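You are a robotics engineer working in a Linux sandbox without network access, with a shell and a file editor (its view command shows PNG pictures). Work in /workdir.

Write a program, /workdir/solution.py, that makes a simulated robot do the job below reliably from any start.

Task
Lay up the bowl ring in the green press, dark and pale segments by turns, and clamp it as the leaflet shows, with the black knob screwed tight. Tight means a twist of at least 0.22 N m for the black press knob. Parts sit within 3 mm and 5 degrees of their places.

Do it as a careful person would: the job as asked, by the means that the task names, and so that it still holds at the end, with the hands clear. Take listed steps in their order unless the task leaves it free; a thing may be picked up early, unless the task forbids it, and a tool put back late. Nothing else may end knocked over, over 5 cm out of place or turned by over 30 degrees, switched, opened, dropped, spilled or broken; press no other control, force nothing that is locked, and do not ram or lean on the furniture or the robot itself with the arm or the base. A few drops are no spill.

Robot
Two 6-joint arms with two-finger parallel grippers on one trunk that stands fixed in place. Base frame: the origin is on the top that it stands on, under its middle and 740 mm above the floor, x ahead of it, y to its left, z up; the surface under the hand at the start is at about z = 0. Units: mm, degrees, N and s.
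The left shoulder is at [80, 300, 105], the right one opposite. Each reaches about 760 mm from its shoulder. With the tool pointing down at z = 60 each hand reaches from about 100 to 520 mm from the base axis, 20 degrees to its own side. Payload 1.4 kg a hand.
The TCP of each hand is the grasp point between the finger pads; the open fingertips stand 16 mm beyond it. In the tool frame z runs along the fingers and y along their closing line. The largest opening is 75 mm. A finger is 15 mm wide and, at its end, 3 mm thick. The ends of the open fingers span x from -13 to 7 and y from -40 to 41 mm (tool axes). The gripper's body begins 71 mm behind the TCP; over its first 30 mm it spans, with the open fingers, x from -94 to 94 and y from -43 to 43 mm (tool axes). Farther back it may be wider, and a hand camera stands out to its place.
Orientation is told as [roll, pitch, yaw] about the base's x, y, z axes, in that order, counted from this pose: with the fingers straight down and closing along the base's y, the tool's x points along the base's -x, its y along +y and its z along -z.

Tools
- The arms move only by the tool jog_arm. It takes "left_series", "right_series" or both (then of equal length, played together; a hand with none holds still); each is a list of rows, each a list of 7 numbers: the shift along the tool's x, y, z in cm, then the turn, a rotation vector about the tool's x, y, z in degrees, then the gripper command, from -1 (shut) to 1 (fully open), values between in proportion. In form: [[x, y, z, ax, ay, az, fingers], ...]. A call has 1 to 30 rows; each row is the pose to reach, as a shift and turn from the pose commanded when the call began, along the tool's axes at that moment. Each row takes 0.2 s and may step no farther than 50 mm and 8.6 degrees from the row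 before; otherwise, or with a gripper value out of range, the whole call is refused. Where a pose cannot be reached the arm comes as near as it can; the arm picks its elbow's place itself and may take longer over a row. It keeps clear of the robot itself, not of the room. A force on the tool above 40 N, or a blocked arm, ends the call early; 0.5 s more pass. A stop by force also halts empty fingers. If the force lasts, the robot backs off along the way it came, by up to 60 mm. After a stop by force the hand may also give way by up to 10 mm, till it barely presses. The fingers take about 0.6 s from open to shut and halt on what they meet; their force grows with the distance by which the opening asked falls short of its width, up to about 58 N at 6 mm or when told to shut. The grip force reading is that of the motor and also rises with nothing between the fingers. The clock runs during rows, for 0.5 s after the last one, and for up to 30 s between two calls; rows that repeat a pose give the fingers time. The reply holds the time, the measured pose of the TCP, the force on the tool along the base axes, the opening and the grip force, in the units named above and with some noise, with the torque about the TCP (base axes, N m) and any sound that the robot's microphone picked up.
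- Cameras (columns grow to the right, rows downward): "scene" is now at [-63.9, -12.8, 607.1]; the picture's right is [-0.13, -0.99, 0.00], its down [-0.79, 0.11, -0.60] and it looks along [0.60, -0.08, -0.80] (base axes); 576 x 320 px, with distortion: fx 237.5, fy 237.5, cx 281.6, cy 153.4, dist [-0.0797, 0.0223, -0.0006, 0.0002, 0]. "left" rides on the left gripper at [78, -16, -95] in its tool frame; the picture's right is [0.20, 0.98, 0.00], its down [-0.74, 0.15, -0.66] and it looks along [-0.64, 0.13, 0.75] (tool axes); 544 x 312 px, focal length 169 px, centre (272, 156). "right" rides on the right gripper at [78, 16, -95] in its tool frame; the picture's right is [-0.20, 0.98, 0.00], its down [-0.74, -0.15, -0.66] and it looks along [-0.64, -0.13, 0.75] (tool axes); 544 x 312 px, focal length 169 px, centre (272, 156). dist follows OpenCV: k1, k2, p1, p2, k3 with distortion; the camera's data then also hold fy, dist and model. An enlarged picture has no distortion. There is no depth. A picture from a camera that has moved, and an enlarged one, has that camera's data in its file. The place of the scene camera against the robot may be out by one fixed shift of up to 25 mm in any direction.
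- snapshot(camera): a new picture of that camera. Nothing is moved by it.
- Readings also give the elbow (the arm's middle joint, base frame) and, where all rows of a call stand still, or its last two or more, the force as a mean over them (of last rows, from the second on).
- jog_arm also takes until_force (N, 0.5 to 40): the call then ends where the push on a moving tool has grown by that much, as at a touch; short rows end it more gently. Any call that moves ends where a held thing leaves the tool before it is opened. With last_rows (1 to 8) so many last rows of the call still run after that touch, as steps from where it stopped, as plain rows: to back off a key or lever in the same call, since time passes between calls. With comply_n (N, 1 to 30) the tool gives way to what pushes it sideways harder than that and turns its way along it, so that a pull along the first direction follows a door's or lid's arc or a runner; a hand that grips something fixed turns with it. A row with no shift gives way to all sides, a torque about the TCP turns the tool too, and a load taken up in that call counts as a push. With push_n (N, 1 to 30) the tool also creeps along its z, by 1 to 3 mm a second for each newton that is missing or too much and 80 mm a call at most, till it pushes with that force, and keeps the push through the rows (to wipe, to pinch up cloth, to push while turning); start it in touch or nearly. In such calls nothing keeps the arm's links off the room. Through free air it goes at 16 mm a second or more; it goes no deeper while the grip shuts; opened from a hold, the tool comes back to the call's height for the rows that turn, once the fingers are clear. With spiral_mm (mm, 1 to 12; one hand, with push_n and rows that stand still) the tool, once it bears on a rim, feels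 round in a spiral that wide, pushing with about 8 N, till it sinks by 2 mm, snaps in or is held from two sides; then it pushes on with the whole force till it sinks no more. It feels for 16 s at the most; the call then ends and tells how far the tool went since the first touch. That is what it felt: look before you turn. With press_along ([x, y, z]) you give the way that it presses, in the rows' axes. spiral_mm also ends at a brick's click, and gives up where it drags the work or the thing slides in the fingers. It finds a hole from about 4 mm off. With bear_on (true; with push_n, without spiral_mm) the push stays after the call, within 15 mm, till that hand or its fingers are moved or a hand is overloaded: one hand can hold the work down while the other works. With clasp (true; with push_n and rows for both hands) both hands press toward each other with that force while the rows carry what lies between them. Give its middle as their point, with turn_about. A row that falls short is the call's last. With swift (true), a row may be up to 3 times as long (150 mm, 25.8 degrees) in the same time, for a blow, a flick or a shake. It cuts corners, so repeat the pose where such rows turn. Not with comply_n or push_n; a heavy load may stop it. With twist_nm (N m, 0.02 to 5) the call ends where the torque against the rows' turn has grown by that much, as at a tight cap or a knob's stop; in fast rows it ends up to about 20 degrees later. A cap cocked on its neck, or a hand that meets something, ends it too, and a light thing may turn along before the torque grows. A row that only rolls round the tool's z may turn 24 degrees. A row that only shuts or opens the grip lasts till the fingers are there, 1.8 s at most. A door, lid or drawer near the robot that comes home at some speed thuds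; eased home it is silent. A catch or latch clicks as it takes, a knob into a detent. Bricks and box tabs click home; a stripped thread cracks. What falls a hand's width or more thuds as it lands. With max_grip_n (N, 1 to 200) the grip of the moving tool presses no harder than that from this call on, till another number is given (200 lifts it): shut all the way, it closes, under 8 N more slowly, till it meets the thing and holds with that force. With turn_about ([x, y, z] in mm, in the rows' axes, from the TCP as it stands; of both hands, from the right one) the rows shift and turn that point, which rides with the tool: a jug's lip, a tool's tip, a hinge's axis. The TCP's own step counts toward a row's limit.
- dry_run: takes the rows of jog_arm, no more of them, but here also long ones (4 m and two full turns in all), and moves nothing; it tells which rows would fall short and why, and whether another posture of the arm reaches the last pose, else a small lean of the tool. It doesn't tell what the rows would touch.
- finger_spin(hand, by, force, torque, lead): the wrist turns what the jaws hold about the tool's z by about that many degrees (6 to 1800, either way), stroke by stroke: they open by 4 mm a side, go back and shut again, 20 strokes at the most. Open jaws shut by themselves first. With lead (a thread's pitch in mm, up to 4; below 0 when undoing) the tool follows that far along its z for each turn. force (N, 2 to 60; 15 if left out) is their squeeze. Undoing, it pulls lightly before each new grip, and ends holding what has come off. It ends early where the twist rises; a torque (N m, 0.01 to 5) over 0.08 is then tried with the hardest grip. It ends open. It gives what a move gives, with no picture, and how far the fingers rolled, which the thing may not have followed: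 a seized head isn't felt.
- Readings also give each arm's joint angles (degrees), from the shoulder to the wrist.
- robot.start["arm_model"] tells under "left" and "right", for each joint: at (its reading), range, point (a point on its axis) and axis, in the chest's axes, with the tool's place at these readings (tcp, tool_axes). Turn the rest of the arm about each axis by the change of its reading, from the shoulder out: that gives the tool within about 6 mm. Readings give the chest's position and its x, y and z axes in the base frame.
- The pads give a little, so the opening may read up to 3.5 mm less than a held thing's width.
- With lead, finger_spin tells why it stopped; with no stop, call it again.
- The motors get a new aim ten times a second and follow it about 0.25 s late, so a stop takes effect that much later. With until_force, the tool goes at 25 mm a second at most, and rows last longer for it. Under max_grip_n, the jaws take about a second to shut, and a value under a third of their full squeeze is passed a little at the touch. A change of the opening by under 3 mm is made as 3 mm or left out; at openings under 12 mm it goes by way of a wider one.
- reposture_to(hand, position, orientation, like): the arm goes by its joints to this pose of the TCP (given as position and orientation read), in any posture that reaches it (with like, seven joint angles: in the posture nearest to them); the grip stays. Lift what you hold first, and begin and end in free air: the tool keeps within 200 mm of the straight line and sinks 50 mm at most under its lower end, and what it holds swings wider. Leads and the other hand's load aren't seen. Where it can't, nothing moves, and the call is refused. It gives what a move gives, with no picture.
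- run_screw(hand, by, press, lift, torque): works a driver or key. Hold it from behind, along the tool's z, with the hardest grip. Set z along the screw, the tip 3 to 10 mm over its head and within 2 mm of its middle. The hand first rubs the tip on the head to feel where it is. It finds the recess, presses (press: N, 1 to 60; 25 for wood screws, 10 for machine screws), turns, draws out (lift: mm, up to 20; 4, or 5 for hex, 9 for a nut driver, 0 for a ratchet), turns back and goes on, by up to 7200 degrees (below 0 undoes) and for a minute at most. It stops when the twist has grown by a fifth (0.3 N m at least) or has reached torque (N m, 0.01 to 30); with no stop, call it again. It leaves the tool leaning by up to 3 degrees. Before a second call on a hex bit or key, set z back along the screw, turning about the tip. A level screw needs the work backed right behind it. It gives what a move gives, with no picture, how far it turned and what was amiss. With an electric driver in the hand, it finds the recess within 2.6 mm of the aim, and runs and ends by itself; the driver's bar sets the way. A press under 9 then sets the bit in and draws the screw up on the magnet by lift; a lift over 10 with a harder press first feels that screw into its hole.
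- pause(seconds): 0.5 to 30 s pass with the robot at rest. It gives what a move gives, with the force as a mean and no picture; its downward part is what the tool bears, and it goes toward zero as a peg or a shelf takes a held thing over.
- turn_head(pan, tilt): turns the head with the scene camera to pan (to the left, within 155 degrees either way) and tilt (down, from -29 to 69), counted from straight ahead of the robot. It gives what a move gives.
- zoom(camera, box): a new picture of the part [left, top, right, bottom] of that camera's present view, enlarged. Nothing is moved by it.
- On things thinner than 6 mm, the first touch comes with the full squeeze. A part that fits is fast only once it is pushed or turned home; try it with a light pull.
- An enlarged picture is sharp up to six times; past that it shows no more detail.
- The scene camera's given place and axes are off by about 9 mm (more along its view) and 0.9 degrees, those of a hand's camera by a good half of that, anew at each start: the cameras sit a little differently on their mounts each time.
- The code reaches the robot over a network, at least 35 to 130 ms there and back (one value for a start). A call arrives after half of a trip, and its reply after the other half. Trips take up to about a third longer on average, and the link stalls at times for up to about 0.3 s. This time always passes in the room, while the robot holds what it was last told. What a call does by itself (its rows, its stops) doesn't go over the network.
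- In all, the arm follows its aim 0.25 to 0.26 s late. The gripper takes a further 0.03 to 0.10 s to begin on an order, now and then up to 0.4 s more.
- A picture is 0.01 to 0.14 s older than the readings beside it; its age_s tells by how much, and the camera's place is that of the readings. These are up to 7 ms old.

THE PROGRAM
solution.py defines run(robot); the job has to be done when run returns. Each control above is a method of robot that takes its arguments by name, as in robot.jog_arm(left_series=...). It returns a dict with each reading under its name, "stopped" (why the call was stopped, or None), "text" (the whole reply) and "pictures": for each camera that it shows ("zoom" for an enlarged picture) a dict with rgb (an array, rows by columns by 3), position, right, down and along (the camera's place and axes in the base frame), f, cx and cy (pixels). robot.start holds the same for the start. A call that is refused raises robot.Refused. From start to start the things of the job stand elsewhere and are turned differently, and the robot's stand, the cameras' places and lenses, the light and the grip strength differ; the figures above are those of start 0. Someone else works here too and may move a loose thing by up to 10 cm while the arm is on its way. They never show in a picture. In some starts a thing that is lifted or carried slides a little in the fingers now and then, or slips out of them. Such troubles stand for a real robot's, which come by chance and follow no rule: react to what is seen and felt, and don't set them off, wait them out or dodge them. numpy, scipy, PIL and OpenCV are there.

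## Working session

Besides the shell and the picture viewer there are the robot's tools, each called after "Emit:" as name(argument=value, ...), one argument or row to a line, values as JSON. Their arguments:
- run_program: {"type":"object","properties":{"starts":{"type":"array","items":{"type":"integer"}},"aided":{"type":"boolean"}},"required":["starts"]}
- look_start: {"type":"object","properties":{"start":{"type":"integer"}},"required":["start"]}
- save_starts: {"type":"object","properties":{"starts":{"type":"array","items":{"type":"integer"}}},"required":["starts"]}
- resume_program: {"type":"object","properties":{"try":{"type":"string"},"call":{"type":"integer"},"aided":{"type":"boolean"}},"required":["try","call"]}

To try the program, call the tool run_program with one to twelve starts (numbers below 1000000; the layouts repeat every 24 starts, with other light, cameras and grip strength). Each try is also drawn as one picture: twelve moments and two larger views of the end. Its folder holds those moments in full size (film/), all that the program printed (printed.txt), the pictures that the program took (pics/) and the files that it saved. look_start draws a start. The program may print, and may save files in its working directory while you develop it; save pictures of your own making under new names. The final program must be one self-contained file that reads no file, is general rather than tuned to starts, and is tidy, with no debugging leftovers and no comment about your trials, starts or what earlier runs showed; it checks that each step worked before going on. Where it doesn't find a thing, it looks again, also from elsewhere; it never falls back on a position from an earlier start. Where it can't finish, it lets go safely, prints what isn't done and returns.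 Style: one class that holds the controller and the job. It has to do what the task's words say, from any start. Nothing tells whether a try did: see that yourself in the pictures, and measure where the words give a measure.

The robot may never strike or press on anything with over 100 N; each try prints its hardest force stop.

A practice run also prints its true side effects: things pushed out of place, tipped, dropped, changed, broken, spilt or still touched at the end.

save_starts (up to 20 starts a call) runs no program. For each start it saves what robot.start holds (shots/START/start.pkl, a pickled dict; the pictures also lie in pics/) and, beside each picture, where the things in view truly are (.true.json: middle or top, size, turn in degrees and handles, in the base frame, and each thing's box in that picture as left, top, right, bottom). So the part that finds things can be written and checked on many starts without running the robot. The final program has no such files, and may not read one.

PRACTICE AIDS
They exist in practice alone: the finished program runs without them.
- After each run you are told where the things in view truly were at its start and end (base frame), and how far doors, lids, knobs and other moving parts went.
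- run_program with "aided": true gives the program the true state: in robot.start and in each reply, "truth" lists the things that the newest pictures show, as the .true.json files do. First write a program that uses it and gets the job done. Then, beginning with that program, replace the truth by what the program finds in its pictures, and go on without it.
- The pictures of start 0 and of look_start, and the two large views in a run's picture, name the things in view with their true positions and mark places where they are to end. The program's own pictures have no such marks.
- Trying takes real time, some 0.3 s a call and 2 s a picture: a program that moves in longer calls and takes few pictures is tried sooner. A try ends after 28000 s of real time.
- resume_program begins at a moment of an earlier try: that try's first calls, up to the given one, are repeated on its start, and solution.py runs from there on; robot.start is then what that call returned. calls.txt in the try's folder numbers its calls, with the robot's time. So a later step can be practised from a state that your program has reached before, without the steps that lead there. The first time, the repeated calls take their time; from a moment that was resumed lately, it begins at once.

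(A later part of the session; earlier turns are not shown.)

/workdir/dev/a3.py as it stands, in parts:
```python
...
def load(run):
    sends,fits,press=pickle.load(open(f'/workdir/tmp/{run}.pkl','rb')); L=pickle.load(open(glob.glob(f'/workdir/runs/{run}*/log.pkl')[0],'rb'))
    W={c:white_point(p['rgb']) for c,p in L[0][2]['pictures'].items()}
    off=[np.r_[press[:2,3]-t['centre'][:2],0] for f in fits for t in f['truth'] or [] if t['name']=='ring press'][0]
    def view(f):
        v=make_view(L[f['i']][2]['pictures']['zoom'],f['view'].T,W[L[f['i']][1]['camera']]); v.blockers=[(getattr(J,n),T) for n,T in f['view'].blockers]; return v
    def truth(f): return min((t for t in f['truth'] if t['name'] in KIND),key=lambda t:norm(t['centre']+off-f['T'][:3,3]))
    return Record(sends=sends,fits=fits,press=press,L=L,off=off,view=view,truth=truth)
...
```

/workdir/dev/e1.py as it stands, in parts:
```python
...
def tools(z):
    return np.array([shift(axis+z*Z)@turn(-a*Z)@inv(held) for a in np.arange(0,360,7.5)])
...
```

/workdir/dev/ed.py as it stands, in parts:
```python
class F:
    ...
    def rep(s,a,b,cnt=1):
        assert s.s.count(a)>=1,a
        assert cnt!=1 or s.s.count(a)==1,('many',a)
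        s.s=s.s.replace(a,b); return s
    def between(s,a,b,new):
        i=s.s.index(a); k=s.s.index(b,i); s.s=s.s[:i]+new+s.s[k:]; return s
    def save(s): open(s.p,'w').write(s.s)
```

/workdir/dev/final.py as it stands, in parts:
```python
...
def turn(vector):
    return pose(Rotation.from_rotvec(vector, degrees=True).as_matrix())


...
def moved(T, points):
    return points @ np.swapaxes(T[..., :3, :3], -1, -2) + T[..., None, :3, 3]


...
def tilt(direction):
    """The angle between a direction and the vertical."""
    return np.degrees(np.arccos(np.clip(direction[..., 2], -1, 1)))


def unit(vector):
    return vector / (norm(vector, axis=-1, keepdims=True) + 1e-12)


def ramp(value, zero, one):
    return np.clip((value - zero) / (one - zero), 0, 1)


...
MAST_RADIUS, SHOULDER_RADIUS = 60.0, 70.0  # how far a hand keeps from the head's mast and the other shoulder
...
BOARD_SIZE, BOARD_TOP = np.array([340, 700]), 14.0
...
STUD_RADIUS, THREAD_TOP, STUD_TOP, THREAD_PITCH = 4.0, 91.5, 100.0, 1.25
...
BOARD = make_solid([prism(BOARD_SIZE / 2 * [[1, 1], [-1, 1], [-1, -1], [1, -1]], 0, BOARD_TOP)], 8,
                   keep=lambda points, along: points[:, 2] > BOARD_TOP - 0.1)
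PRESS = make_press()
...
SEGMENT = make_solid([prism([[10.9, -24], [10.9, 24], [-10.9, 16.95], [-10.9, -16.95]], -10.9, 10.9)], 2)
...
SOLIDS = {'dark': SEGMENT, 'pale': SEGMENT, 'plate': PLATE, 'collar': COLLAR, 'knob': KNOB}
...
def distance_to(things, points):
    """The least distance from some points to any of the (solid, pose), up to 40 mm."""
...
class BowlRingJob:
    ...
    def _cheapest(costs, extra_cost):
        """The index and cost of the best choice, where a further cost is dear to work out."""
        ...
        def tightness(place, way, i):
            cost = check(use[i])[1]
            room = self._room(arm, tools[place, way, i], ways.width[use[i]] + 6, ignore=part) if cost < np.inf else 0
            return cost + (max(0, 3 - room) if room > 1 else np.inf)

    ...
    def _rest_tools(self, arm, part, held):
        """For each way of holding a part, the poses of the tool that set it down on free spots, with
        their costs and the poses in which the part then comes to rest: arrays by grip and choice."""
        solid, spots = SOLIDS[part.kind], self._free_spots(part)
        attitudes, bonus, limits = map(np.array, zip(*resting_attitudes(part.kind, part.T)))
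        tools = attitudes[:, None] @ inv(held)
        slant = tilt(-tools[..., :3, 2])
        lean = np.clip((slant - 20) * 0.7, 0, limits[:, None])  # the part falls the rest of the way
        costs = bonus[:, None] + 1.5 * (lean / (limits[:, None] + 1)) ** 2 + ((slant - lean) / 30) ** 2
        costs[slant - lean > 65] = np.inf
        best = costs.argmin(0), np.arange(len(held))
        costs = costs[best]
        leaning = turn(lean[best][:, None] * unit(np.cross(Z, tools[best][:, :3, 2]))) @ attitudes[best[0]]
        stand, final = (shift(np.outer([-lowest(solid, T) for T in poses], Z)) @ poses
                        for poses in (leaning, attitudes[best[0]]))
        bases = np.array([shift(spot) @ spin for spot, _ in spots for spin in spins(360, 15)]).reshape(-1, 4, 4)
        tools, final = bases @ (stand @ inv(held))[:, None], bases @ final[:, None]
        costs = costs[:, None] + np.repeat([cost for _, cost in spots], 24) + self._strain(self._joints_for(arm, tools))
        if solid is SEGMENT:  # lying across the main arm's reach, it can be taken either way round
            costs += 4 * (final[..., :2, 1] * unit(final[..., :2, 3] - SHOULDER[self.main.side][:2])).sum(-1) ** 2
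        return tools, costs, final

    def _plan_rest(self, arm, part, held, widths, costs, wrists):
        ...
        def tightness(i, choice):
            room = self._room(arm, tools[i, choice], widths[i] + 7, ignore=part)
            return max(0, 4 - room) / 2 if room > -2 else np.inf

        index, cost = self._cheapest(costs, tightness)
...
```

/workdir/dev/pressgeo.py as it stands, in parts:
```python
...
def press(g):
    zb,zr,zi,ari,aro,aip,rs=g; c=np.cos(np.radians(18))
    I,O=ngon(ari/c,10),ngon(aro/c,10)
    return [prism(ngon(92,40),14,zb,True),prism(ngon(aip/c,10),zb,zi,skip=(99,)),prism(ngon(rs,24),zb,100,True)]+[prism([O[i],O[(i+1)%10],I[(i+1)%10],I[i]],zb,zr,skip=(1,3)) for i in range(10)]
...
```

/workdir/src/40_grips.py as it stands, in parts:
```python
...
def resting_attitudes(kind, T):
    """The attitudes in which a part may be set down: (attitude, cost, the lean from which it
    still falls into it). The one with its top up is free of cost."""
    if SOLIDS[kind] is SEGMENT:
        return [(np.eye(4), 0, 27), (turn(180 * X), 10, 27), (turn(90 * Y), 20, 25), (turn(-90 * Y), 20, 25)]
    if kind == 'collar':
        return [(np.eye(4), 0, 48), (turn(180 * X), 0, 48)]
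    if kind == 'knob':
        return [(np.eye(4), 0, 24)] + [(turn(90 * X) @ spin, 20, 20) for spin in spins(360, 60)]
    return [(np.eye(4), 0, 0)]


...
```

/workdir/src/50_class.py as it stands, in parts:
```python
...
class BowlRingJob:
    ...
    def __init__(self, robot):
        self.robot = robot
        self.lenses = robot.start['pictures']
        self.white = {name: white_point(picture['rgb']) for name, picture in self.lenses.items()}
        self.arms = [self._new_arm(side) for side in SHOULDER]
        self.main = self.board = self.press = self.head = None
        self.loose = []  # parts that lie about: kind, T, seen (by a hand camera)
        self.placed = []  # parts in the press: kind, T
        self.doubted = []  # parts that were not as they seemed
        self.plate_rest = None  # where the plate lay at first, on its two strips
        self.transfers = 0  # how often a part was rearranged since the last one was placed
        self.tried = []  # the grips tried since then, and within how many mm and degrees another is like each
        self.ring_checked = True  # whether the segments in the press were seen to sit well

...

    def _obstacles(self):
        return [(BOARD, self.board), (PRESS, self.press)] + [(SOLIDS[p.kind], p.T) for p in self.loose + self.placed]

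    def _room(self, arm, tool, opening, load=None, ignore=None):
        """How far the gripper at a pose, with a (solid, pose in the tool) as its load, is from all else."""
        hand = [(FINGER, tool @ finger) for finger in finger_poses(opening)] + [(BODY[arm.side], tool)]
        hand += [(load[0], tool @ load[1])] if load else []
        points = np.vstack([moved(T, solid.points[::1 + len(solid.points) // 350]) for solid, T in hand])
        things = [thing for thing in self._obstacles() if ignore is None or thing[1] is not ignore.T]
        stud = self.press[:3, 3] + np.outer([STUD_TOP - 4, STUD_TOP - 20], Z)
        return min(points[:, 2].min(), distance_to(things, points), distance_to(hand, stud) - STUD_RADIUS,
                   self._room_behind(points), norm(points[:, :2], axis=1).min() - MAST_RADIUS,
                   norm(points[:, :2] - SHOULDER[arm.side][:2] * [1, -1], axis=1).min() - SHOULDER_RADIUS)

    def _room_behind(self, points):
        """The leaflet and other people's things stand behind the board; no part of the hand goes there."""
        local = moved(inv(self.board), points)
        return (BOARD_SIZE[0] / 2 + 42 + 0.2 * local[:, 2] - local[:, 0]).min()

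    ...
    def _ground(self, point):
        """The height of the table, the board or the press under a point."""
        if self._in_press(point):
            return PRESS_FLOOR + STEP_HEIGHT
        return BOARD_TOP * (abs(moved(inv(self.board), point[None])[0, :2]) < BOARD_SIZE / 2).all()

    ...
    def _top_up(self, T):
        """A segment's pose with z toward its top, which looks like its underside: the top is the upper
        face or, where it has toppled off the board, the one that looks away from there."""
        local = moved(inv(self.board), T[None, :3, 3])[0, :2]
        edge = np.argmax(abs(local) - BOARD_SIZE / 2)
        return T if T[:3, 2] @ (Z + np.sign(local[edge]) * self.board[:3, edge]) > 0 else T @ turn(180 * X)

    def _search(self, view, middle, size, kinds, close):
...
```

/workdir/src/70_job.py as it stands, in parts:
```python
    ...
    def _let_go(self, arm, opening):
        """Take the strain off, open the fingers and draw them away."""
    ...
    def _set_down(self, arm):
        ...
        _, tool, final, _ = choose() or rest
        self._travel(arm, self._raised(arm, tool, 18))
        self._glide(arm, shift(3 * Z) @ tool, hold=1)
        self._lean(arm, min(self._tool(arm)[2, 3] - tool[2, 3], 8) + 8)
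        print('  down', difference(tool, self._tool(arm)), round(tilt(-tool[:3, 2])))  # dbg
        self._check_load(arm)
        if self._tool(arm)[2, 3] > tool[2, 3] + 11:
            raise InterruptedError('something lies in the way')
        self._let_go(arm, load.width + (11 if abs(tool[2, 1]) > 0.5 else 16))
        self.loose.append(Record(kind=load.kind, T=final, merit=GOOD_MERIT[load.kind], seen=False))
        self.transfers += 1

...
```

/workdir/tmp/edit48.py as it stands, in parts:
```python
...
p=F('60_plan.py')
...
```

```bash
cd /workdir && cat src/30_vision.py; cat mk.sh; cat dev/ed.py; cat dev/main_harness.py; cat dev/cfg.json
```

```text
# --------------------------------------------------------------------------------------- pictures

GAMMA = 2.2


def chroma(rgb):
    """Per pixel: the log ratios of red to green and of green to blue."""
    level = np.log(cv2.GaussianBlur(rgb.astype(np.float32), (0, 0), 0.9) + 6)
    return level[..., :2] - level[..., 1:]


def white_point(rgb, where=True):
    """The chroma of the grey table, which has to fill most of the picture or of the given part of it."""
    colours, bright = chroma(rgb), (rgb.mean(2) > 80) & where
    white, samples = np.median(colours[bright], 0), colours[bright & (rgb.max(2) < 245)]
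    for width in (0.08, 0.05, 0.03, 0.03):
        near = samples[abs(samples - white).max(1) < width]
        white = np.median(near, 0) if len(near) else white
    return white


def camera_pose(picture):
    axes = np.c_[picture['right'], picture['down'], picture['along']]
    return pose(Rotation.from_matrix(axes).as_matrix(), picture['position'])


def make_view(picture, T, white):
    """A picture taken from pose T. `blockers` are the (solid, pose) known to stand in its way."""
    rgb = picture['rgb'].astype(np.float32)
    red, yellow = np.moveaxis(chroma(rgb) - white, -1, 0).astype(np.float32)
    tone = np.log(rgb + 15)
    return Record(T=T, f=picture['f'], centre=np.array([picture['cx'], picture['cy']]) - 0.5, rgb=rgb,
                  size=np.array(rgb.shape[1::-1]), red=red, yellow=yellow, blockers=[], colours={},
                  grey=cv2.GaussianBlur(rgb.mean(2), (0, 0), 0.9), free=np.ones(rgb.shape[:2], np.uint8),
                  light=np.exp(GAMMA * tone), tone=tone - cv2.GaussianBlur(tone, (0, 0), 6))  # without soft shadows


def colour_map(view, kind):
    """How much each pixel has the colour of that kind of thing, from 0 to 1."""
    if kind not in view.colours:
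        view.colours[kind] = colour_rule(view, kind)
    return view.colours[kind]


def colour_rule(view, kind):
    red, yellow = view.red, view.yellow
    warmth, gold = yellow + red, yellow - red
    glare = ramp(view.grey, 225, 245)  # where the picture is blown out, all that is known is that the thing is light
    if kind == 'dark':
        return ramp(warmth, 0.1, 0.25) * ramp(warmth, 1.1, 0.9) * ramp(gold, 0.01, -0.03) * (1 - glare)
    if kind == 'pale':
        cream = ramp(warmth, 0.05, 0.1) * ramp(gold, 0, 0.025) * ramp(gold, 0.17, 0.13) * ramp(yellow, 0.33, 0.27)
        return np.maximum(cream, 0.5 * glare)
    if kind == 'collar':
        return ramp(gold, 0.13, 0.2) * ramp(yellow, 0.12, 0.22) * ramp(warmth, 0.05, 0.2)
    if kind == 'knob':
        neutral = ramp(abs(warmth), 0.3, 0.18) * ramp(abs(gold), 0.2, 0.1)
        width = int(20 * view.f * max(-view.T[2, 2], 0.4) / view.T[2, 3]) | 1
        black = neutral * ramp(view.grey, 100, 55)  # a sheen may grey its top, but not its rim and bore
        filled = cv2.morphologyEx(black, cv2.MORPH_CLOSE, np.ones((width, width)))
        return np.minimum(filled, neutral * ramp(view.grey, 150, 120))
    if kind == 'press':
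        return ramp(gold, 0.15, 0.3) * ramp(red, -0.05, -0.15)
    if kind == 'board':
        return ramp(warmth, -0.08, -0.2) * ramp(gold, 0.2, 0.12) * (1 - glare)
    return ramp(warmth, -0.28, -0.16) * ramp(warmth, 0.08, 0.03) * ramp(gold, 0.15, 0.1)  # it greys the board's blue


def project(view, points):
    seen = moved(inv(view.T), points)
    return seen[..., :2] / np.maximum(seen[..., 2:], 1) * view.f + view.centre


def point_at(view, pixels, height):
    """The points at a given height that show at the given pixels."""
    rays = (pixels - view.centre) / view.f @ view.T[:3, :2].T + view.T[:3, 2]
    return view.T[:3, 3] + rays * (height - view.T[2, 3]) / np.minimum(rays[..., 2:], -0.02)


def sample(image, pixels):
    pixels = pixels.astype(np.float32)
    return cv2.remap(image, pixels[..., 0], pixels[..., 1], cv2.INTER_LINEAR, borderMode=cv2.BORDER_REPLICATE)


def from_above(view, image, middle, size, cell, height):
    """An image as a map of the level plane at a given height, and the point that each cell shows."""
    x, y = (np.arange(-half, half + 1, cell) for half in np.broadcast_to(size, 2) / 2)
    points = np.stack(np.broadcast_arrays(middle[0] + x[:, None], middle[1] + y, height), -1)
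    pixels = project(view, points)
    return sample(image.astype(np.float32), pixels) * ((pixels >= 0) & (pixels < view.size)).all(-1), points


def fill(image, outlines):
    for corners in outlines:
        cv2.fillConvexPoly(image, cv2.convexHull((corners * 8).astype(np.int32)), 1, shift=3)
    return image


def silhouette(view, things):
    """The pixels that the (solid, pose) cover."""
    return fill(np.zeros(view.size[::-1], np.uint8),
                [project(view, moved(T, corners)) for solid, T in things for corners in solid.pieces])


def hidden(planes, eye, points, swell):
    """Whether a convex piece, grown by `swell`, lies between the eye and each point."""
    start = planes[:, :3] @ eye + planes[:, 3] - swell
    slope = (points - eye) @ planes[:, :3].T
    cross = -start / np.where(slope == 0, 1e-9, slope)
    return np.where(slope < 0, cross, 0).max(1) < np.where(slope < 0, 1, cross).min(1).clip(None, 1)


def visible_edges(view, solid, T):
    """The edge points of a solid that show: their indices, and which of them lie on its outline."""
    eye = moved(inv(T), view.T[None, :3, 3])[0]
    front_a = (solid.face_a * (eye - solid.points)).sum(1) > 0
    front_b = (solid.face_b * (eye - solid.points)).sum(1) > 0
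    pixels = project(view, moved(T, solid.points))
    index = np.flatnonzero(((front_a ^ front_b) | front_a & front_b & solid.sharp)
                           & ((pixels > 3) & (pixels < view.size - 4)).all(1))
    for number, planes in enumerate(solid.hulls):
        index = index[~hidden(planes, eye, solid.points[index], -0.2) | (solid.piece[index] == number)]
    for other, place in view.blockers:
        local, swell = inv(place), 1.0 if other is FINGER else -0.3
        for planes in other.hulls:
            points = moved(local @ T, solid.points[index])
            index = index[~hidden(planes, moved(local, view.T[None, :3, 3])[0], points, swell)]
    return index, (front_a ^ front_b)[index]


def edge_evidence(view, solid, T, offsets, colour):
    """Look across each visible edge point, at the offsets in pixels, for a matching edge.

    With a colour map it is the outline of that colour that counts, else any sharp change of tone.
    Returns the strength at each offset and how each point moves with the pose.
    """
    index, outline = visible_edges(view, solid, T)
    if colour is not None:
        index = index[outline]
    if len(index) < 8:
        return None
    points = moved(T, solid.points[index])
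    pixels = project(view, points)
    along = unit(project(view, points + 0.01 * solid.along[index] @ T[:3, :3].T) - pixels)
    across = along[:, ::-1] * [1, -1]
    seen = moved(inv(view.T), points)
    gain = (np.c_[across, -(across * seen[:, :2]).sum(1) / seen[:, 2]] * view.f / seen[:, 2:]) @ view.T[:3, :3].T
    outward = np.sign((gain * ((solid.face_a + solid.face_b)[index] @ T[:3, :3].T)).sum(1, keepdims=True) + 1e-9)
    across, gain = across * outward, gain * outward
    line = pixels[:, None] + offsets[:, None] * across[:, None]
    image = colour if colour is not None else view.tone if offsets[-1] > 2.9 else view.light
    profile = sum(sample(image, line + s * along[:, None]) for s in (-1.2, 0, 1.2)) / 3
    if image is view.light:  # blur leaves an edge in its place only in linear light
        profile /= GAMMA * profile.mean(1, keepdims=True)
    slope = np.gradient(profile, offsets, axis=1)
    if colour is None:
        strength = np.clip(norm(slope, axis=2) - 0.015, 0, None) ** 2
        strength /= strength.max(1, keepdims=True) + 0.05 ** 2
    else:
        strength = np.clip(-slope * 3, 0, None)
    return strength, np.c_[gain, np.radians(np.cross(points - T[:3, 3], gain))]


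def fit_pose(views, solid, guess, spread, searches, colour=None, axes=np.eye(3), start=None):
    """Move a solid from a guessed pose till its edges lie on those in one picture or several.

    `spread` is the uncertainty of the guess (shift and turn along `axes`), `searches` how many
    pixels each round looks to either side. The result has the pose, its information matrix, the
    count of visible edge points and the share of them that was found.
    """
    frame = np.kron(np.eye(2), axes)
    prior = frame @ np.diag(1.0 / np.square(spread)) @ frame.T
    fit = Record(T=guess if start is None else start, information=prior, support=0.0, count=0)
    for search in searches:
        step = max(0.5, search / 16)
        offsets = np.arange(-search, search + 0.1, step)
        evidence = [edges for view in np.atleast_1d(views)
                    if (edges := edge_evidence(view, solid, fit.T, offsets, colour))]
        if not evidence:
            return Record(T=fit.T, information=prior, support=0.0, count=0)
        strength, J = map(np.vstack, zip(*evidence))
        pull, change = prior @ difference(guess, fit.T), np.zeros(6)
        for width in np.geomspace(search / 2, max(0.8, step * 1.2), 7):
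            vote = strength * np.exp(-0.5 * ((offsets - (J @ change)[:, None]) / width) ** 2) * step
            total = vote.sum(1)
            weighted = J.T * total / (total + 0.35) / max(width, 1) ** 2
            fit.information = weighted @ J + prior
            change = solve(fit.information, weighted @ (vote @ offsets / (total + 1e-9)) + pull)
        fit.T, fit.count, fit.support = nudged(fit.T, change), len(total), np.minimum(total / 0.9, 1).mean()
    return fit


def overlap(view, solid, T, colour):
    """How well a solid covers a patch of its colour: 1 at best, less for gaps in it or spill round it."""
    inside = silhouette(view, [(solid, T)])
    width = int(3 * view.f / norm(T[:3, 3] - view.T[:3, 3])) + 1
    halo = (cv2.dilate(inside, np.ones((2 * width + 1,) * 2, np.uint8)) - inside) * view.free
    inside = inside * view.free
    return (colour * inside).sum() / (inside.sum() + 2 * (colour * halo).sum() + 1)


def fit_held(view, kind, tool, held):
    """Fit a part in the fingers. The pads hold it square and centred, but it may have slid or swung between them."""
    solid, colour, guess, axes = SOLIDS[kind], colour_map(view, kind), tool @ held, tool[:3, :3]
    mm, spread, fits = view.f / norm(guess[:3, 3] - view.T[:3, 3]), [5, 1.2, 5, 0.8, 10, 0.8], []
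    outline = colour if solid is SEGMENT else None
    for x, z, pitch in product((-4, 0, 4), (-3, 0, 3), (-8, 0, 8)):
        start = nudged(guess, np.r_[axes @ [x, 0, z], pitch * axes[:, 1]])
        rough = fit_pose(view, solid, guess, spread, [6 * mm, 2 * mm], outline, axes, start)
        fits += [fit_pose(view, solid, guess, spread, [search * mm, 0.7 * mm, 2.5, 2.5], None, axes, T)
                 for T, search in ((start, 2), (rough.T, 1))]

    def length(fit):
        """How much of the picture's edges a fit accounts for: edges that fall together count once."""
        pixels = project(view, moved(fit.T, solid.points[visible_edges(view, solid, fit.T)[0]]))
        return len(np.unique((pixels / (2 * mm)).round(), axis=0))

    lengths = np.array([length(fit) for fit in fits])
    strays = norm(difference(inv(tool) @ np.array([fit.T for fit in fits]), held) / spread, axis=1)
    scores = [share * (fit.support - 0.5) + 0.5 * overlap(view, solid, fit.T, colour) - 0.012 * min(stray, 3) ** 2
              for fit, share, stray in zip(fits, lengths / (np.median(lengths) + 1), strays)]
    return fits[np.argmax(scores)]


def match_guesses(view, solid, near, colour):
    """A solid's guessed attitudes, each at its best place near a point, in order of how well they match.

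    The picture is turned into a 64-cell window that faces the point. Each attitude is drawn in 40
    cells, as its area and as its edges in four directions, and slid over that window.
    """
    eye, cell = view.T[:3, 3], solid.radius / 17
    along = unit(near - eye)
    right = unit(np.cross(view.T[:3, 1], along))
    window = Record(T=pose(np.c_[right, np.cross(along, right), along], eye), f=norm(near - eye) / cell,
                    centre=np.array([19.5, 19.5]), size=np.array([99, 99]), blockers=[])
    grid = (np.stack(np.meshgrid(np.arange(192), np.arange(192)), -1) - 95.5) * cell / 3
    pixels = project(view, near + grid @ window.T[:3, :2].T)
    known = sample(view.free, pixels) * ((pixels >= 0) & (pixels < view.size)).all(-1)
    down, across = np.gradient(cv2.GaussianBlur(sample(view.tone, pixels), (0, 0), 0.8), axis=(0, 1))
    slopes = np.stack([norm(x * down - y * across, axis=2) for x, y in polygon(1, 8)[:4]], -1)
    edges = ramp(slopes.max(2), 0.025, 0.07)[..., None] * (slopes / (slopes.max(2, keepdims=True) + 1e-6)) ** 8
    edges = np.minimum(2.2 * cv2.GaussianBlur(edges * known[..., None], (0, 0), 2.5), 1)
    patch = np.dstack([edges, (2 * sample(colour, pixels) - 1) * known]).reshape(64, 3, 64, 3, 5).mean((1, 3))
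    shifts = np.lib.stride_tricks.sliding_window_view(patch.astype(np.float32), (40, 40, 5)).reshape(625, -1)
    poses = shift(near) @ solid.guesses
    drawn = np.zeros((len(poses), 40, 40, 5), np.float32)
    for T, drawing in zip(poses, drawn):
        index = visible_edges(window, solid, T)[0]
        column, row = np.round(project(window, moved(T, solid.points[index]))).astype(int).clip(0, 39).T
        x, y = (solid.along[index] @ T[:3, :3].T @ window.T[:3, :2]).T
        drawing[row, column, np.round(np.arctan2(y, x) * 4 / np.pi).astype(int) % 4] = 1
        drawing /= drawing.sum()
        outlines = [project(window, moved(T, piece)) for piece in solid.pieces]
        drawing[..., 4] = fill(np.zeros((40, 40), np.uint8), outlines)
    drawn[..., 4] *= 0.6 / drawn[..., 4].sum((1, 2)).mean()
    scores = drawn.reshape(len(poses), -1) @ shifts.T
    rows, columns = np.divmod(scores.argmax(1), 25)
    poses[:, :3, 3] += (np.c_[columns, rows] - 12) * cell @ window.T[:3, :2].T
    return poses[np.argsort(-scores.max(1))]


GOOD_MERIT = {'dark': 1.7, 'pale': 1.65, 'plate': 1.45, 'collar': 1.55, 'knob': 1.45}


def is_level(T):
    return abs(T[..., 2, :3]).max(-1) > 0.999


def refit(view, kind, guess, lean=None):
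    """Fit a part that lies within a few mm of a guess; its `merit` is about 2 at best."""
    solid, colour = SOLIDS[kind], colour_map(view, kind)
    mm = view.f / norm(guess[:3, 3] - view.T[:3, 3])
    lean = lean or (0.7 if is_level(guess) else 12)
    spread = [8, 8, 5, lean, lean, 12]
    searches = [max(3, search * mm) for search in ((9, 4) if solid is PLATE else (4,))]
    start = fit_pose(view, solid, guess, spread, searches, colour if solid is SEGMENT else None).T
    fit = fit_pose(view, solid, guess, spread, [max(3, 2.5 * mm), max(2.5, 1.2 * mm), 2.5], start=start)
    fit.overlap = overlap(view, solid, fit.T, colour)
    sunk = ramp(lowest(solid, fit.T), -10, -30)  # nothing lies under the table
    fit.merit = 0.7 * fit.overlap + 1.3 * fit.support + 0.06 * is_level(fit.T) - sunk
    return fit


def best_pose(view, kind, near):
    """The pose that best explains a part seen near a point."""
    poses = match_guesses(view, SOLIDS[kind], near, colour_map(view, kind))
    level = dict.fromkeys([np.flatnonzero(poses[:, 2, 2] > 0.999)[0], *np.flatnonzero(is_level(poses))[:3]])
    fits = [refit(view, kind, poses[i]) for i in level] + [refit(view, kind, T, 12) for T in poses[:7]]
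    return max(fits, key=lambda fit: fit.merit)


#!/bin/sh
cd /workdir && cat src/10_geo.py src/20_solids.py src/30_vision.py src/40_grips.py src/50_class.py src/60_plan.py src/70_job.py > dev/job.py && grep -v '# dbg$' dev/job.py > dev/final.py && python -m py_compile dev/job.py dev/final.py && wc -l dev/job.py dev/final.py
class F:
    def __init__(s,name): s.p='/workdir/src/'+name; s.s=open(s.p).read()
    def rep(s,a,b,cnt=1):
        assert s.s.count(a)>=1,a
        assert cnt!=1 or s.s.count(a)==1,('many',a)
        s.s=s.s.replace(a,b); return s
    def between(s,a,b,new):
        i=s.s.index(a); k=s.s.index(b,i); s.s=s.s[:i]+new+s.s[k:]; return s
    def save(s): open(s.p,'w').write(s.s)
import sys; sys.path.insert(0,'/workdir/dev')
from harness import *
import job,os,json
def run(robot):
    R=Rec(robot); keep_code(); cfg=json.load(open('/workdir/dev/cfg.json')); sys.stdout=open('out.txt','w',buffering=1)
    try:
        if cfg.get('state'):
            j=job.BowlRingJob.__new__(job.BowlRingJob); j.__dict__.update(pickle.load(open(cfg['state'],'rb'))); j.robot=R
            base=int(cfg['state'].split('_')[-1][:-4]); json.dump(cfg,open('cfg.json','w'))
        else: j=job.BowlRingJob(R); base=0
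        def mark(label):
            d={k:v for k,v in vars(j).items() if k!='robot' and not callable(v)}; pickle.dump(d,open(f'state_{label}_{base+len(R.log)-1}.pkl','wb'))
        j.mark=mark
        if cfg.get('drop'): inject(j,R,cfg['drop'])
        try:
            if cfg.get('code'): exec(open(cfg['code']).read(),dict(vars(job),j=j,R=R))
            elif cfg.get("state"): j.do()
            else: j.do()
        except RuntimeError as e: print('END',e)
        except BaseException: print(traceback.format_exc()); raise
    finally: R.save(); sys.stdout=sys.__stdout__
{}
```

```bash
cd /workdir && sed -n 258,298p src/50_class.py; cat tmp/t57.py; cat tmp/t61.py; cat dev/harness.py
```

```text
        wanted = np.minimum(22, min(room(arm.joints), room(goal)) - 1 + 5 * np.minimum(share, 1 - share) * count)
        inward = np.outer(np.sin(np.pi * share), [0, -1, 1.2, 0, 0, 0])
        for tuck in (0, 8, 16):
            path = arm.joints + np.outer(share, goal - arm.joints) + tuck * inward
            corners = moved(self._tool(arm, path), np.vstack([GRIPPER, [0, 0, TIP]]))
            if count < 3 or self._room_behind(corners[1:-1].reshape(-1, 3)) > min(10, wanted[0]):
                break
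        lift = np.zeros(count + 1)
        for i in range(1, count):
            while lift[i] < 30 and room(path[i] - lift[i] * SHOULDER_JOINT) < wanted[i]:
                lift[i] += 2
        lift = (lift - 3 * np.maximum(abs(np.arange(count + 1)[:, None] - np.arange(count + 1)) - 1, 0)).max(1)
        path = list(path - np.outer(lift, SHOULDER_JOINT)) + [goal] * bool(lift[-1])
        self._follow(arm, path[0 if lift[0] else 1:], hold)

    def _park(self, arm):
        """Raise and fold the arm, then swing it out of the way of the other and of the scene camera."""
        if not arm.parked:
            self._get_in_step(arm)
            up = arm.joints + self._dip(arm, self._tool(arm), min(0, self._tool(arm)[2, 3] - 200)).clip(-40, 0)
            arm.grip = arm.grip if arm.load else 75.0
            self._steer(arm, [up, folded(np.clip(up[0], -45, 45)), folded(60 if arm.side == 'left' else -60)])
            arm.parked = True

    # ---------------------------------------------------------------------------------- looking

    def _zoom(self, camera, T, points):
        """An enlarged picture that holds these points, from a camera at pose T."""
        lens = self.lenses[camera]
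        size = np.array(lens['rgb'].shape[1::-1])
        flat = project(Record(T=T, f=1, centre=0), points).clip(-2, 2)
        square = np.minimum((flat ** 2).sum(1, keepdims=True), 1.5)
        k1, k2 = lens.get('dist', (0, 0))[:2]
        pixels = (flat * (1 + k1 * square + k2 * square ** 2) * lens['f'] + [lens['cx'], lens['cy']]).clip(0, size)
        half = size / 2 * np.clip((np.ptp(pixels, axis=0) / size).max(), 1 / 6, 0.98)
        middle = np.clip((pixels.min(0) + pixels.max(0)) / 2, half, size - half)
        box = np.round(np.r_[middle - half, middle + half]).astype(int).tolist()
        return self.robot.zoom(camera=camera, box=box)['pictures']['zoom']

    def _scene_view(self, points):
        picture = self._zoom('scene', self.head.fix @ self.head.T, points)
import sys,glob,os,time; sys.path.insert(0,'/workdir/dev')
from replay_scene import *
from multiprocessing import Pool
def truth(s):
    th={}
    for k in [s]+[k for k in range(3000,3120) if k%24==s]:
        for f in sorted(glob.glob(f'/workdir/shots/{k}/pics/000_*.true.json')):
            for t in json.load(open(f))['things']:
                if not any(t['name']==n and norm(np.subtract(c,t['centre']))<5 for n,c in th): th[(t['name'],tuple(t['centre']))]=t
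    return list(th.values())
KIND={'walnut segment':'dark','maple segment':'pale','clear press plate':'plate','brass collar':'collar','black press knob':'knob'}
def scene(s):
    class R: start=pickle.load(open(f'/workdir/shots/{s}/start.pkl','rb'))
    j=BowlRingJob(R); th=truth(s)
    for arm in j.arms: arm.parked=True; arm.joints=arm.aim=folded(60 if arm.side=='left' else -60)
    pl=[t for t in th if 'plate' in t['name']][0]['centre']; j.press=shift([pl[0]-90,pl[1]+200,0]); j.board=shift([30,0,0])@j.press
    j.main=min(j.arms,key=lambda arm: norm(SHOULDER[arm.side][:2]-j.press[:2,3]))
    for t in th:
        if t['name'] in KIND:
            k=KIND[t['name']]; c=np.array(t['centre']); T=shift(c)@turn((t['yaw']+90)*Z)
            if t['tilt']>80 and SOLIDS[k] is SEGMENT:
                psi=np.radians(t['yaw']); y=-np.array([np.cos(psi),np.sin(psi),0]); T=pose(np.c_[Z,y,np.cross(Z,y)],c)
                if j._top_up(T) is not T: T=pose(np.c_[-Z,y,np.cross(-Z,y)],c)
            j.loose.append(Record(kind=k,T=T,merit=2,seen=True,tilt=t['tilt']))
    return j
orig=job.resting_attitudes
def one(s):
    j=scene(s); out=[]
    for part in j.loose:
        if part.tilt>80 and SOLIDS[part.kind] is SEGMENT:
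            line=f"{s} {part.kind} {part.T[:2,3]} long {'up' if part.T[2,0]>0 else 'dn'}"
            for pen in (0,10):
                job.resting_attitudes=lambda kind,T: [(np.eye(4), 0, 27), (turn(180 * X), pen, 27), (turn(90 * Y), 20, 25), (turn(-90 * Y), 20, 25)]
                plan=j._plan([part],[],0)
                if plan is None: line+=' | none'; continue
                _,tool,final,_=j._plan_rest(plan.arm,part,plan.held[None],[plan.width],np.zeros(1),j._joints_for(plan.arm,plan.tool)[5:])
                line+=f" | {plan.arm.side[0]} w{plan.width:.0f} cost {plan.cost:.1f} pick {tilt(-plan.tool[:3,2]):.0f} put {tilt(-tool[:3,2]):.0f} top {final[2,2]:.0f}"
            out.append(line)
    return out
if __name__=='__main__':
    with Pool(2) as p:
        for r in p.imap(one,range(24)):
            for l in r: print(l)
import sys,glob,re; sys.path.insert(0,'/workdir/dev')
from replay_scene import *
FAIL={('025',10,0),('027',29,0),('029',48,0),('029',53,0)}
for f in sorted(glob.glob('/workdir/runs/02[5-9]_*/log.pkl')):
    if not any(l.startswith('  down') and int(l.split()[-1])>55 for l in open(f.replace('log.pkl','out.txt'))): continue
    run,s=f.split('/')[-2][:3],int(f.split('start')[1][:-8]); log=pickle.load(open(f,'rb')); n=0
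    J=[e for e in log if e[0]=='jog_arm']
    for i in range(2,len(J)-3):
        side=[k for k in J[i][1] if k.endswith('series')][0][:-7]; r0,r1=J[i-1][2],J[i][2]
        T0=BowlRingJob._read_pose(side,r0)
        if 17<r0[side+'_opening']<25 and 27<r1[side+'_opening']<40 and tilt(-T0[:3,2])>52:
            fw=unit(T0[:3,2]*[1,1,0]); F=np.c_[fw,np.cross(Z,fw),Z]; base=(T0@shift(TIP*Z))[:3,3]
            P=[((BowlRingJob._read_pose(side,J[k][2])@shift(TIP*Z))[:3,3]-base)@F for k in (i-3,i-2,i,i+1,i+2)]
            print('FAIL' if (run,s,n) in FAIL else 'ok  ',run,s,f"sl {tilt(-T0[:3,2]):.0f} xz {T0[2,0]:.2f} yz {T0[2,1]:.2f} op {r0[side+'_opening']:.0f}>{r1[side+'_opening']:.0f}",' '.join(f'({p[0]:.0f},{p[1]:.0f},{p[2]:.1f})' for p in P),'Fz',J[i-2][2][side+'_ft_force'][2],r1[side+'_ft_force'][2]); n+=1
"""dev harness: records every call, so that a run can be replayed offline"""
import sys,pickle,time,traceback; sys.path.insert(0,'/workdir/dev')
import numpy as np
np.set_printoptions(precision=1,suppress=True,linewidth=200)
class Rec:
    def __init__(s,robot): s._r=robot; s.start=robot.start; s.Refused=robot.Refused; s.log=[('start',{},robot.start)]; s.t=0; s.truth=robot.start.get('truth')
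    def __getattr__(s,name):
        def f(**k):
            r=getattr(s._r,name)(**k); s.log.append((name,k,r)); s.t=r.get('t',s.t); s.truth=r.get('truth',s.truth); return r
        return f
    def save(s): pickle.dump(s.log,open('log.pkl','wb'))
class Done(BaseException): pass
class Replay:
    class Refused(Exception): pass
    def __init__(s,run):
        import glob; s.log=pickle.load(open(glob.glob(f'/workdir/runs/{run}*/log.pkl')[0],'rb')); s.start=s.log[0][2]; s.i=0; s.t=0; s.truth=s.start.get('truth')
    def __getattr__(s,name):
        def f(**k):
            s.i+=1
            if s.i>=len(s.log) or s.log[s.i][0]!=name: raise Done(f'{s.i} {name}')
            r=s.log[s.i][2]; s.t=r.get('t',s.t); s.truth=r.get('truth',s.truth); return r
        return f
def keep_code():
    import shutil; shutil.copy('/workdir/dev/job.py','job_used.py')
def load_code(run):
    import glob,importlib.util
    sp=importlib.util.spec_from_file_location('job',glob.glob(f'/workdir/runs/{run}*/job_used.py')[0]); m=importlib.util.module_from_spec(sp); sys.modules['job']=m; sp.loader.exec_module(m); return m

def inject(j,R,budget):
    """practice only: open the fingers during some carries, to exercise the recovery"""
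    import os,zlib
    rng=np.random.default_rng(zlib.crc32(os.getcwd().encode())); budget=dict(budget); state={}
    take,travel,survey=j._take,j._travel,j._survey
    def _take(plan):
        state.clear(); take(plan); k=plan.part.kind
        if plan.place is not None and budget.get(k,0)>0 and (k not in('dark','pale') or rng.random()<0.35): state['kind']=k
    def _travel(arm,goal,hold=0):
        if 'kind' in state and arm.load: state['now']=arm.side
        try: travel(arm,goal,hold)
        finally: state.pop('now',None)
    def jog_arm(**k):
        rows=k.get(state.get('now','')+'_series')
        if rows and len(rows)>6:
            kind=state.pop('kind'); state.pop('now'); budget[kind]-=1; n=len(rows)-4
            i=int(rng.integers(int(n*0.45),n+1))
            for r in rows[i:i+2]: r[6]=0.9
            print('DROP',kind,i,'of',n,R.t)
        return Rec.__getattr__(R,'jog_arm')(**k)
    def _survey():
        survey()
        if j.placed:
            for p in j.loose:
                if p.kind==next(filter(j._missing,('dark','pale','plate','collar','knob'))): print('  found',p.kind,(p.T[:3,3]-j.press[:3,3]).round(),round(np.degrees(np.arccos(p.T[2,2]))),round(p.merit,2))
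    j._take,j._travel,j._survey,R.jog_arm=_take,_travel,_survey,jog_arm
```

```bash
cd /workdir && cp -r src tmp/src_before55 && cat > tmp/edit55.py <<'EOF'
import sys; sys.path.insert(0,'/workdir/dev')
from ed import F
f=F('60_plan.py')
f.rep('''        slant = tilt(-tools[..., :3, 2])
        lean = np.clip((slant - 20) * 0.7, 0, limits[:, None])  # the part falls the rest of the way
        costs = bonus[:, None] + 1.5 * (lean / (limits[:, None] + 1)) ** 2 + ((slant - lean) / 30) ** 2
        costs[slant - lean > 65] = np.inf
        best = costs.argmin(0), np.arange(len(held))
        costs = costs[best]
        leaning = turn(lean[best][:, None] * unit(np.cross(Z, tools[best][:, :3, 2]))) @ attitudes[best[0]]
''','''        hinge = unit(np.cross(Z, tools[..., :3, 2])) * (Y if solid is SEGMENT else 1)  # a segment leans on a long edge
        lean = np.clip((tilt(-tools[..., :3, 2]) - 20) * 0.7 * norm(hinge, axis=2), 0, limits[:, None])
        leans = turn((lean[..., None] * unit(hinge)).reshape(-1, 3)).reshape(tools.shape)  # it falls the rest of the way
        slant = tilt(-(leans @ tools)[..., :3, 2])
        costs = bonus[:, None] + 1.5 * (lean / (limits[:, None] + 1)) ** 2 + (slant / 30) ** 2
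        costs[slant > 66] = np.inf
        best = costs.argmin(0), np.arange(len(held))
        costs, leaning = costs[best], leans[best] @ attitudes[best[0]]
''')
f.rep('''            room = self._room(arm, tools[i, choice], widths[i] + 7, ignore=part)
            return max(0, 4 - room) / 2 if room > -2 else np.inf
''','''            berth = 4 + 16 * ramp(tilt(-tools[i, choice, :3, 2]), 35, 55)  # a slanted hand draws away low
            room = self._room(arm, tools[i, choice], widths[i] + 7, ignore=part, berth=berth)
            return max(0, 4 - room) / 2 if room > -4 else np.inf
''')
f.save()
f=F('50_class.py')
f.rep('''    def _obstacles(self):
        return [(BOARD, self.board), (PRESS, self.press)] + [(SOLIDS[p.kind], p.T) for p in self.loose + self.placed]

    def _room(self, arm, tool, opening, load=None, ignore=None):
        """How far the gripper at a pose, with a (solid, pose in the tool) as its load, is from all else."""
''','''    def _room(self, arm, tool, opening, load=None, ignore=None, berth=0):
        """How far the gripper at a pose, with a (solid, pose in the tool) as its load, is from all else.

        The press and the parts count as larger by `berth`.
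        """
''')
f.rep('''        things = [thing for thing in self._obstacles() if ignore is None or thing[1] is not ignore.T]
        stud = self.press[:3, 3] + np.outer([STUD_TOP - 4, STUD_TOP - 20], Z)
        return min(points[:, 2].min(), distance_to(things, points), distance_to(hand, stud) - STUD_RADIUS,
                   self._room_behind(points), norm(points[:, :2], axis=1).min() - MAST_RADIUS,
''','''        things = [(PRESS, self.press)] + [(SOLIDS[part.kind], part.T) for part in self.loose + self.placed
                                          if ignore is None or part.T is not ignore.T]
        stud = self.press[:3, 3] + np.outer([STUD_TOP - 4, STUD_TOP - 20], Z)
        return min(points[:, 2].min(), distance_to([(BOARD, self.board)], points), self._room_behind(points),
                   distance_to(things, points) - berth, distance_to(hand, stud) - STUD_RADIUS - berth,
                   norm(points[:, :2], axis=1).min() - MAST_RADIUS,
''')
f.save()
EOF
python tmp/edit55.py && grep -n "_obstacles" src/*.py; ./mk.sh && awk 'length>120' dev/final.py; time python tmp/t57.py
```

```text
  1860 dev/job.py
  1837 dev/final.py
  3697 total
        leans = turn((lean[..., None] * unit(hinge)).reshape(-1, 3)).reshape(tools.shape)  # it falls the rest of the way
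2 dark [251. 306.] long up | l w48 cost 10.9 pick 28 put 35 top -1 | l w22 cost 19.1 pick 21 put 65 top 1
5 dark [326. 506.] long up | l w48 cost 11.0 pick 21 put 42 top 1 | l w48 cost 11.0 pick 21 put 42 top 1
5 pale [ 258. -127.] long dn | l w22 cost 20.4 pick 14 put 64 top 1 | l w22 cost 20.4 pick 14 put 64 top 1
6 pale [251. 402.] long dn | l w22 cost 18.0 pick 11 put 63 top 1 | l w22 cost 18.0 pick 11 put 63 top 1
6 pale [253.  -8.] long up | l w48 cost 10.9 pick 28 put 35 top -1 | r w48 cost 13.3 pick 35 put 31 top 1
8 dark [255. 448.] long up | l w48 cost 11.6 pick 25 put 39 top -1 | l w22 cost 16.4 pick 11 put 63 top 1
8 pale [248. -83.] long dn | l w22 cost 16.1 pick 4 put 63 top 1 | l w22 cost 16.1 pick 4 put 63 top 1
9 pale [ 260. -594.] long up | r w48 cost 11.0 pick 46 put 27 top -1 | r w48 cost 12.6 pick 18 put 46 top 1
10 dark [245. 299.] long dn | l w22 cost 21.0 pick 11 put 63 top 1 | l w22 cost 21.0 pick 11 put 63 top 1
11 dark [197. -53.] long up | r w48 cost 12.4 pick 21 put 42 top -1 | r w48 cost 18.2 pick 28 put 35 top 1
11 pale [ 206. -290.] long up | r w22 cost 23.3 pick 25 put 66 top 1 | r w22 cost 23.3 pick 25 put 66 top 1
12 dark [151.  49.] long up | l w22 cost 17.7 pick 0 put 63 top 1 | l w22 cost 17.7 pick 0 put 63 top 1
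12 pale [ 155. -484.] long dn | r w22 cost 21.0 pick 18 put 64 top 1 | r w22 cost 21.0 pick 18 put 64 top 1
13 dark [255. -80.] long dn | r w22 cost 22.4 pick 11 put 63 top 1 | r w22 cost 22.4 pick 11 put 63 top 1
13 dark [ 251. -489.] long up | r w48 cost 13.0 pick 21 put 42 top -1 | r w48 cost 13.3 pick 18 put 46 top 1
15 dark [335. 513.] long dn | l w22 cost 16.3 pick 14 put 64 top 1 | l w22 cost 16.3 pick 14 put 64 top 1
15 pale [254. 389.] long up | l w48 cost 11.0 pick 28 put 35 top -1 | l w22 cost 16.4 pick 14 put 64 top 1
16 dark [238. 320.] long up | l w48 cost 10.9 pick 28 put 35 top -1 | l w48 cost 20.9 pick 28 put 35 top -1
17 pale [370. 508.] long dn | l w22 cost 18.2 pick 4 put 63 top 1 | l w22 cost 18.2 pick 4 put 63 top 1
18 pale [250. -21.] long dn | l w22 cost 15.6 pick 4 put 63 top 1 | l w22 cost 15.6 pick 4 put 63 top 1
19 dark [ 248. -458.] long dn | r w22 cost 28.0 pick 14 put 64 top 1 | r w22 cost 28.0 pick 14 put 64 top 1
20 pale [196.  49.] long up | r w48 cost 11.7 pick 25 put 39 top -1 | l w48 cost 15.3 pick 28 put 35 top 1
real	0m39.313s
user	1m11.954s
sys	0m1.130s
```

```bash
cd /workdir && cat > tmp/edit56.py <<'EOF'
import sys; sys.path.insert(0,'/workdir/dev')
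from ed import F
f=F('60_plan.py')
f.rep('''        leans = turn((lean[..., None] * unit(hinge)).reshape(-1, 3)).reshape(tools.shape)  # it falls the rest of the way
''','''        leans = turn((lean[..., None] * unit(hinge)).reshape(-1, 3)).reshape(tools.shape)  # let go, it falls flat
''')
f.rep("costs[slant > 66] = np.inf","costs[slant > 68] = np.inf")
f.rep('''            berth = 4 + 16 * ramp(tilt(-tools[i, choice, :3, 2]), 35, 55)  # a slanted hand draws away low
            room = self._room(arm, tools[i, choice], widths[i] + 7, ignore=part, berth=berth)
            return max(0, 4 - room) / 2 if room > -4 else np.inf
''','''            tool, opening = tools[i, choice], widths[i] + 7
            if self._room(arm, tool, opening, ignore=part) < -2:
                return np.inf
            berth = 4 + 16 * ramp(tilt(-tool[:3, 2]), 35, 55)  # a slanted hand draws away low
            return max(0, 4 - self._room(arm, tool, opening, ignore=part, berth=berth)) / 2
''')
f.save()
f=F('50_class.py')
f.rep('''        self.plate_rest = None  # where''','''        self.last_lean = Z  # how the top of the part that was last set down faced as the fingers opened
        self.plate_rest = None  # where''')
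f.rep('''        """A segment's pose with z toward its top, which looks like its underside: the top is the upper
        face or, where it has toppled off the board, the one that looks away from there."""
        local = moved(inv(self.board), T[None, :3, 3])[0, :2]
        edge = np.argmax(abs(local) - BOARD_SIZE / 2)
        return T if T[:3, 2] @ (Z + np.sign(local[edge]) * self.board[:3, edge]) > 0 else T @ turn(180 * X)
''','''        """A segment's pose with z toward its top, which looks like its underside. The top is the upper
        face or the one that looks the way it toppled: off the board, or as it leaned when it was let go."""
        local = moved(inv(self.board), T[None, :3, 3])[0, :2]
        edge = np.argmax(abs(local) - BOARD_SIZE / 2)
        way = self.last_lean if self._ground(T[:3, 3]) else np.sign(local[edge]) * self.board[:3, edge]
        return T if T[:3, 2] @ (Z + way) > 0 else T @ turn(180 * X)
''')
f.save()
f=F('70_job.py')
f.rep('''        self._let_go(arm, load.width + (11 if abs(tool[2, 1]) > 0.5 else 16))
''','''        self.last_lean = (tool @ load.held)[:3, 2]
        self._let_go(arm, load.width + (11 if abs(tool[2, 1]) > 0.5 else 16))
''')
f.save()
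EOF
python tmp/edit56.py && ./mk.sh && awk 'length>120' dev/final.py; time python tmp/t57.py | awk -F'|' '{print $1 "|" $3}'
```

```text
  1865 dev/job.py
  1842 dev/final.py
  3707 total
2 dark [251. 306.] long up | r w48 cost 25.8 pick 43 put 29 top 1
5 dark [326. 506.] long up | l w48 cost 11.0 pick 21 put 42 top 1
5 pale [ 258. -127.] long dn | l w22 cost 20.4 pick 14 put 64 top 1
6 pale [251. 402.] long dn | l w22 cost 18.3 pick 11 put 63 top 1
6 pale [253.  -8.] long up | r w48 cost 13.3 pick 35 put 31 top 1
8 dark [255. 448.] long up | l w22 cost 16.4 pick 11 put 63 top 1
8 pale [248. -83.] long dn | l w22 cost 16.1 pick 4 put 63 top 1
9 pale [ 260. -594.] long up | r w48 cost 12.6 pick 18 put 46 top 1
10 dark [245. 299.] long dn | l w22 cost 27.7 pick 12 put 63 top 1
11 dark [197. -53.] long up | r w48 cost 18.2 pick 28 put 35 top 1
11 pale [ 206. -290.] long up | r w22 cost 28.3 pick 18 put 64 top 1
12 dark [151.  49.] long up | l w22 cost 17.7 pick 0 put 63 top 1
12 pale [ 155. -484.] long dn | r w22 cost 25.0 pick 14 put 64 top 1
13 dark [255. -80.] long dn | r w22 cost 24.6 pick 14 put 64 top 1
13 dark [ 251. -489.] long up | r w48 cost 13.3 pick 18 put 46 top 1
15 dark [335. 513.] long dn | l w22 cost 16.3 pick 14 put 64 top 1
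15 pale [254. 389.] long up | l w22 cost 16.4 pick 14 put 64 top 1
16 dark [238. 320.] long up | l w22 cost 26.9 pick 17 put 64 top 1
17 pale [370. 508.] long dn | l w22 cost 21.7 pick 7 put 63 top 1
18 pale [250. -21.] long dn | l w22 cost 15.6 pick 4 put 63 top 1
19 dark [ 248. -458.] long dn | r w22 cost 28.3 pick 4 put 63 top 1
20 pale [196.  49.] long up | l w48 cost 15.3 pick 28 put 35 top 1
real	0m24.873s
user	0m46.388s
sys	0m1.174s
```

```bash
cd /workdir && cat > tmp/edit57.py <<'EOF'
import sys; sys.path.insert(0,'/workdir/dev')
from ed import F
f=F('60_plan.py')
f.between('''        def tightness(i, choice):
            tool, opening''','''    def _plan_transfer''','''        def tightness(i, choice):
            tool = tools[i, choice]
            wide = berth * (1 + 4 * ramp(tilt(-tool[:3, 2]), 35, 55))  # a slanted hand draws away low
            room = self._room(arm, tool, widths[i] + 7, ignore=part, berth=wide)
            return max(0, 4 - room) / 2 if room > -2 else np.inf

        for berth in (4, 2, 0):
            index, cost = self._cheapest(costs, tightness)
            if index:
                return index[0], tools[index], final[index], cost + 2 * (4 - berth)
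        return None

''')
f.save()
EOF
python tmp/edit57.py && ./mk.sh && awk 'length>120' dev/final.py; time python tmp/t57.py | awk -F'|' '{print $1 "|" $3}'
```

```text
  1867 dev/job.py
  1844 dev/final.py
  3711 total
2 dark [251. 306.] long up | l w22 cost 19.1 pick 21 put 65 top 1
5 dark [326. 506.] long up | l w48 cost 11.0 pick 21 put 42 top 1
5 pale [ 258. -127.] long dn | l w22 cost 20.4 pick 14 put 64 top 1
6 pale [251. 402.] long dn | l w22 cost 18.0 pick 11 put 63 top 1
6 pale [253.  -8.] long up | r w48 cost 13.3 pick 35 put 31 top 1
8 dark [255. 448.] long up | l w22 cost 16.4 pick 11 put 63 top 1
8 pale [248. -83.] long dn | l w22 cost 16.1 pick 4 put 63 top 1
9 pale [ 260. -594.] long up | r w48 cost 12.6 pick 18 put 46 top 1
10 dark [245. 299.] long dn | l w22 cost 21.0 pick 11 put 63 top 1
11 dark [197. -53.] long up | r w48 cost 18.8 pick 28 put 35 top 1
11 pale [ 206. -290.] long up | r w22 cost 24.8 pick 17 put 64 top 1
12 dark [151.  49.] long up | l w22 cost 17.7 pick 0 put 63 top 1
12 pale [ 155. -484.] long dn | r w22 cost 19.9 pick 11 put 63 top 1
13 dark [255. -80.] long dn | r w22 cost 22.4 pick 11 put 63 top 1
13 dark [ 251. -489.] long up | r w48 cost 13.3 pick 18 put 46 top 1
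15 dark [335. 513.] long dn | l w22 cost 16.3 pick 14 put 64 top 1
15 pale [254. 389.] long up | l w22 cost 16.4 pick 14 put 64 top 1
16 dark [238. 320.] long up | l w48 cost 20.9 pick 28 put 35 top -1
17 pale [370. 508.] long dn | l w22 cost 18.2 pick 4 put 63 top 1
18 pale [250. -21.] long dn | l w22 cost 15.6 pick 4 put 63 top 1
19 dark [ 248. -458.] long dn | r w22 cost 25.6 pick 32 put 67 top 1
20 pale [196.  49.] long up | l w48 cost 15.3 pick 28 put 35 top 1
real	0m46.035s
user	1m22.717s
sys	0m1.078s
```

```bash
cd /workdir && sed -i 's/(turn(180 \* X), 10, 27)/(turn(180 * X), 13, 27)/' src/40_grips.py && sed -i 's/for pen in (0,10)/for pen in (13,)/' tmp/t57.py && ./mk.sh && python tmp/t57.py | grep -E '^(16|2|8|15) ' ; echo '{}' > dev/cfg.json; cp dev/main_harness.py solution.py
```

```text
  1867 dev/job.py
  1844 dev/final.py
  3711 total
2 dark [251. 306.] long up | l w22 cost 19.1 pick 21 put 65 top 1
8 dark [255. 448.] long up | l w22 cost 16.4 pick 11 put 63 top 1
8 pale [248. -83.] long dn | l w22 cost 16.1 pick 4 put 63 top 1
15 dark [335. 513.] long dn | l w22 cost 16.3 pick 14 put 64 top 1
15 pale [254. 389.] long up | l w22 cost 16.4 pick 14 put 64 top 1
16 dark [238. 320.] long up | l w22 cost 22.5 pick 12 put 63 top 1
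```

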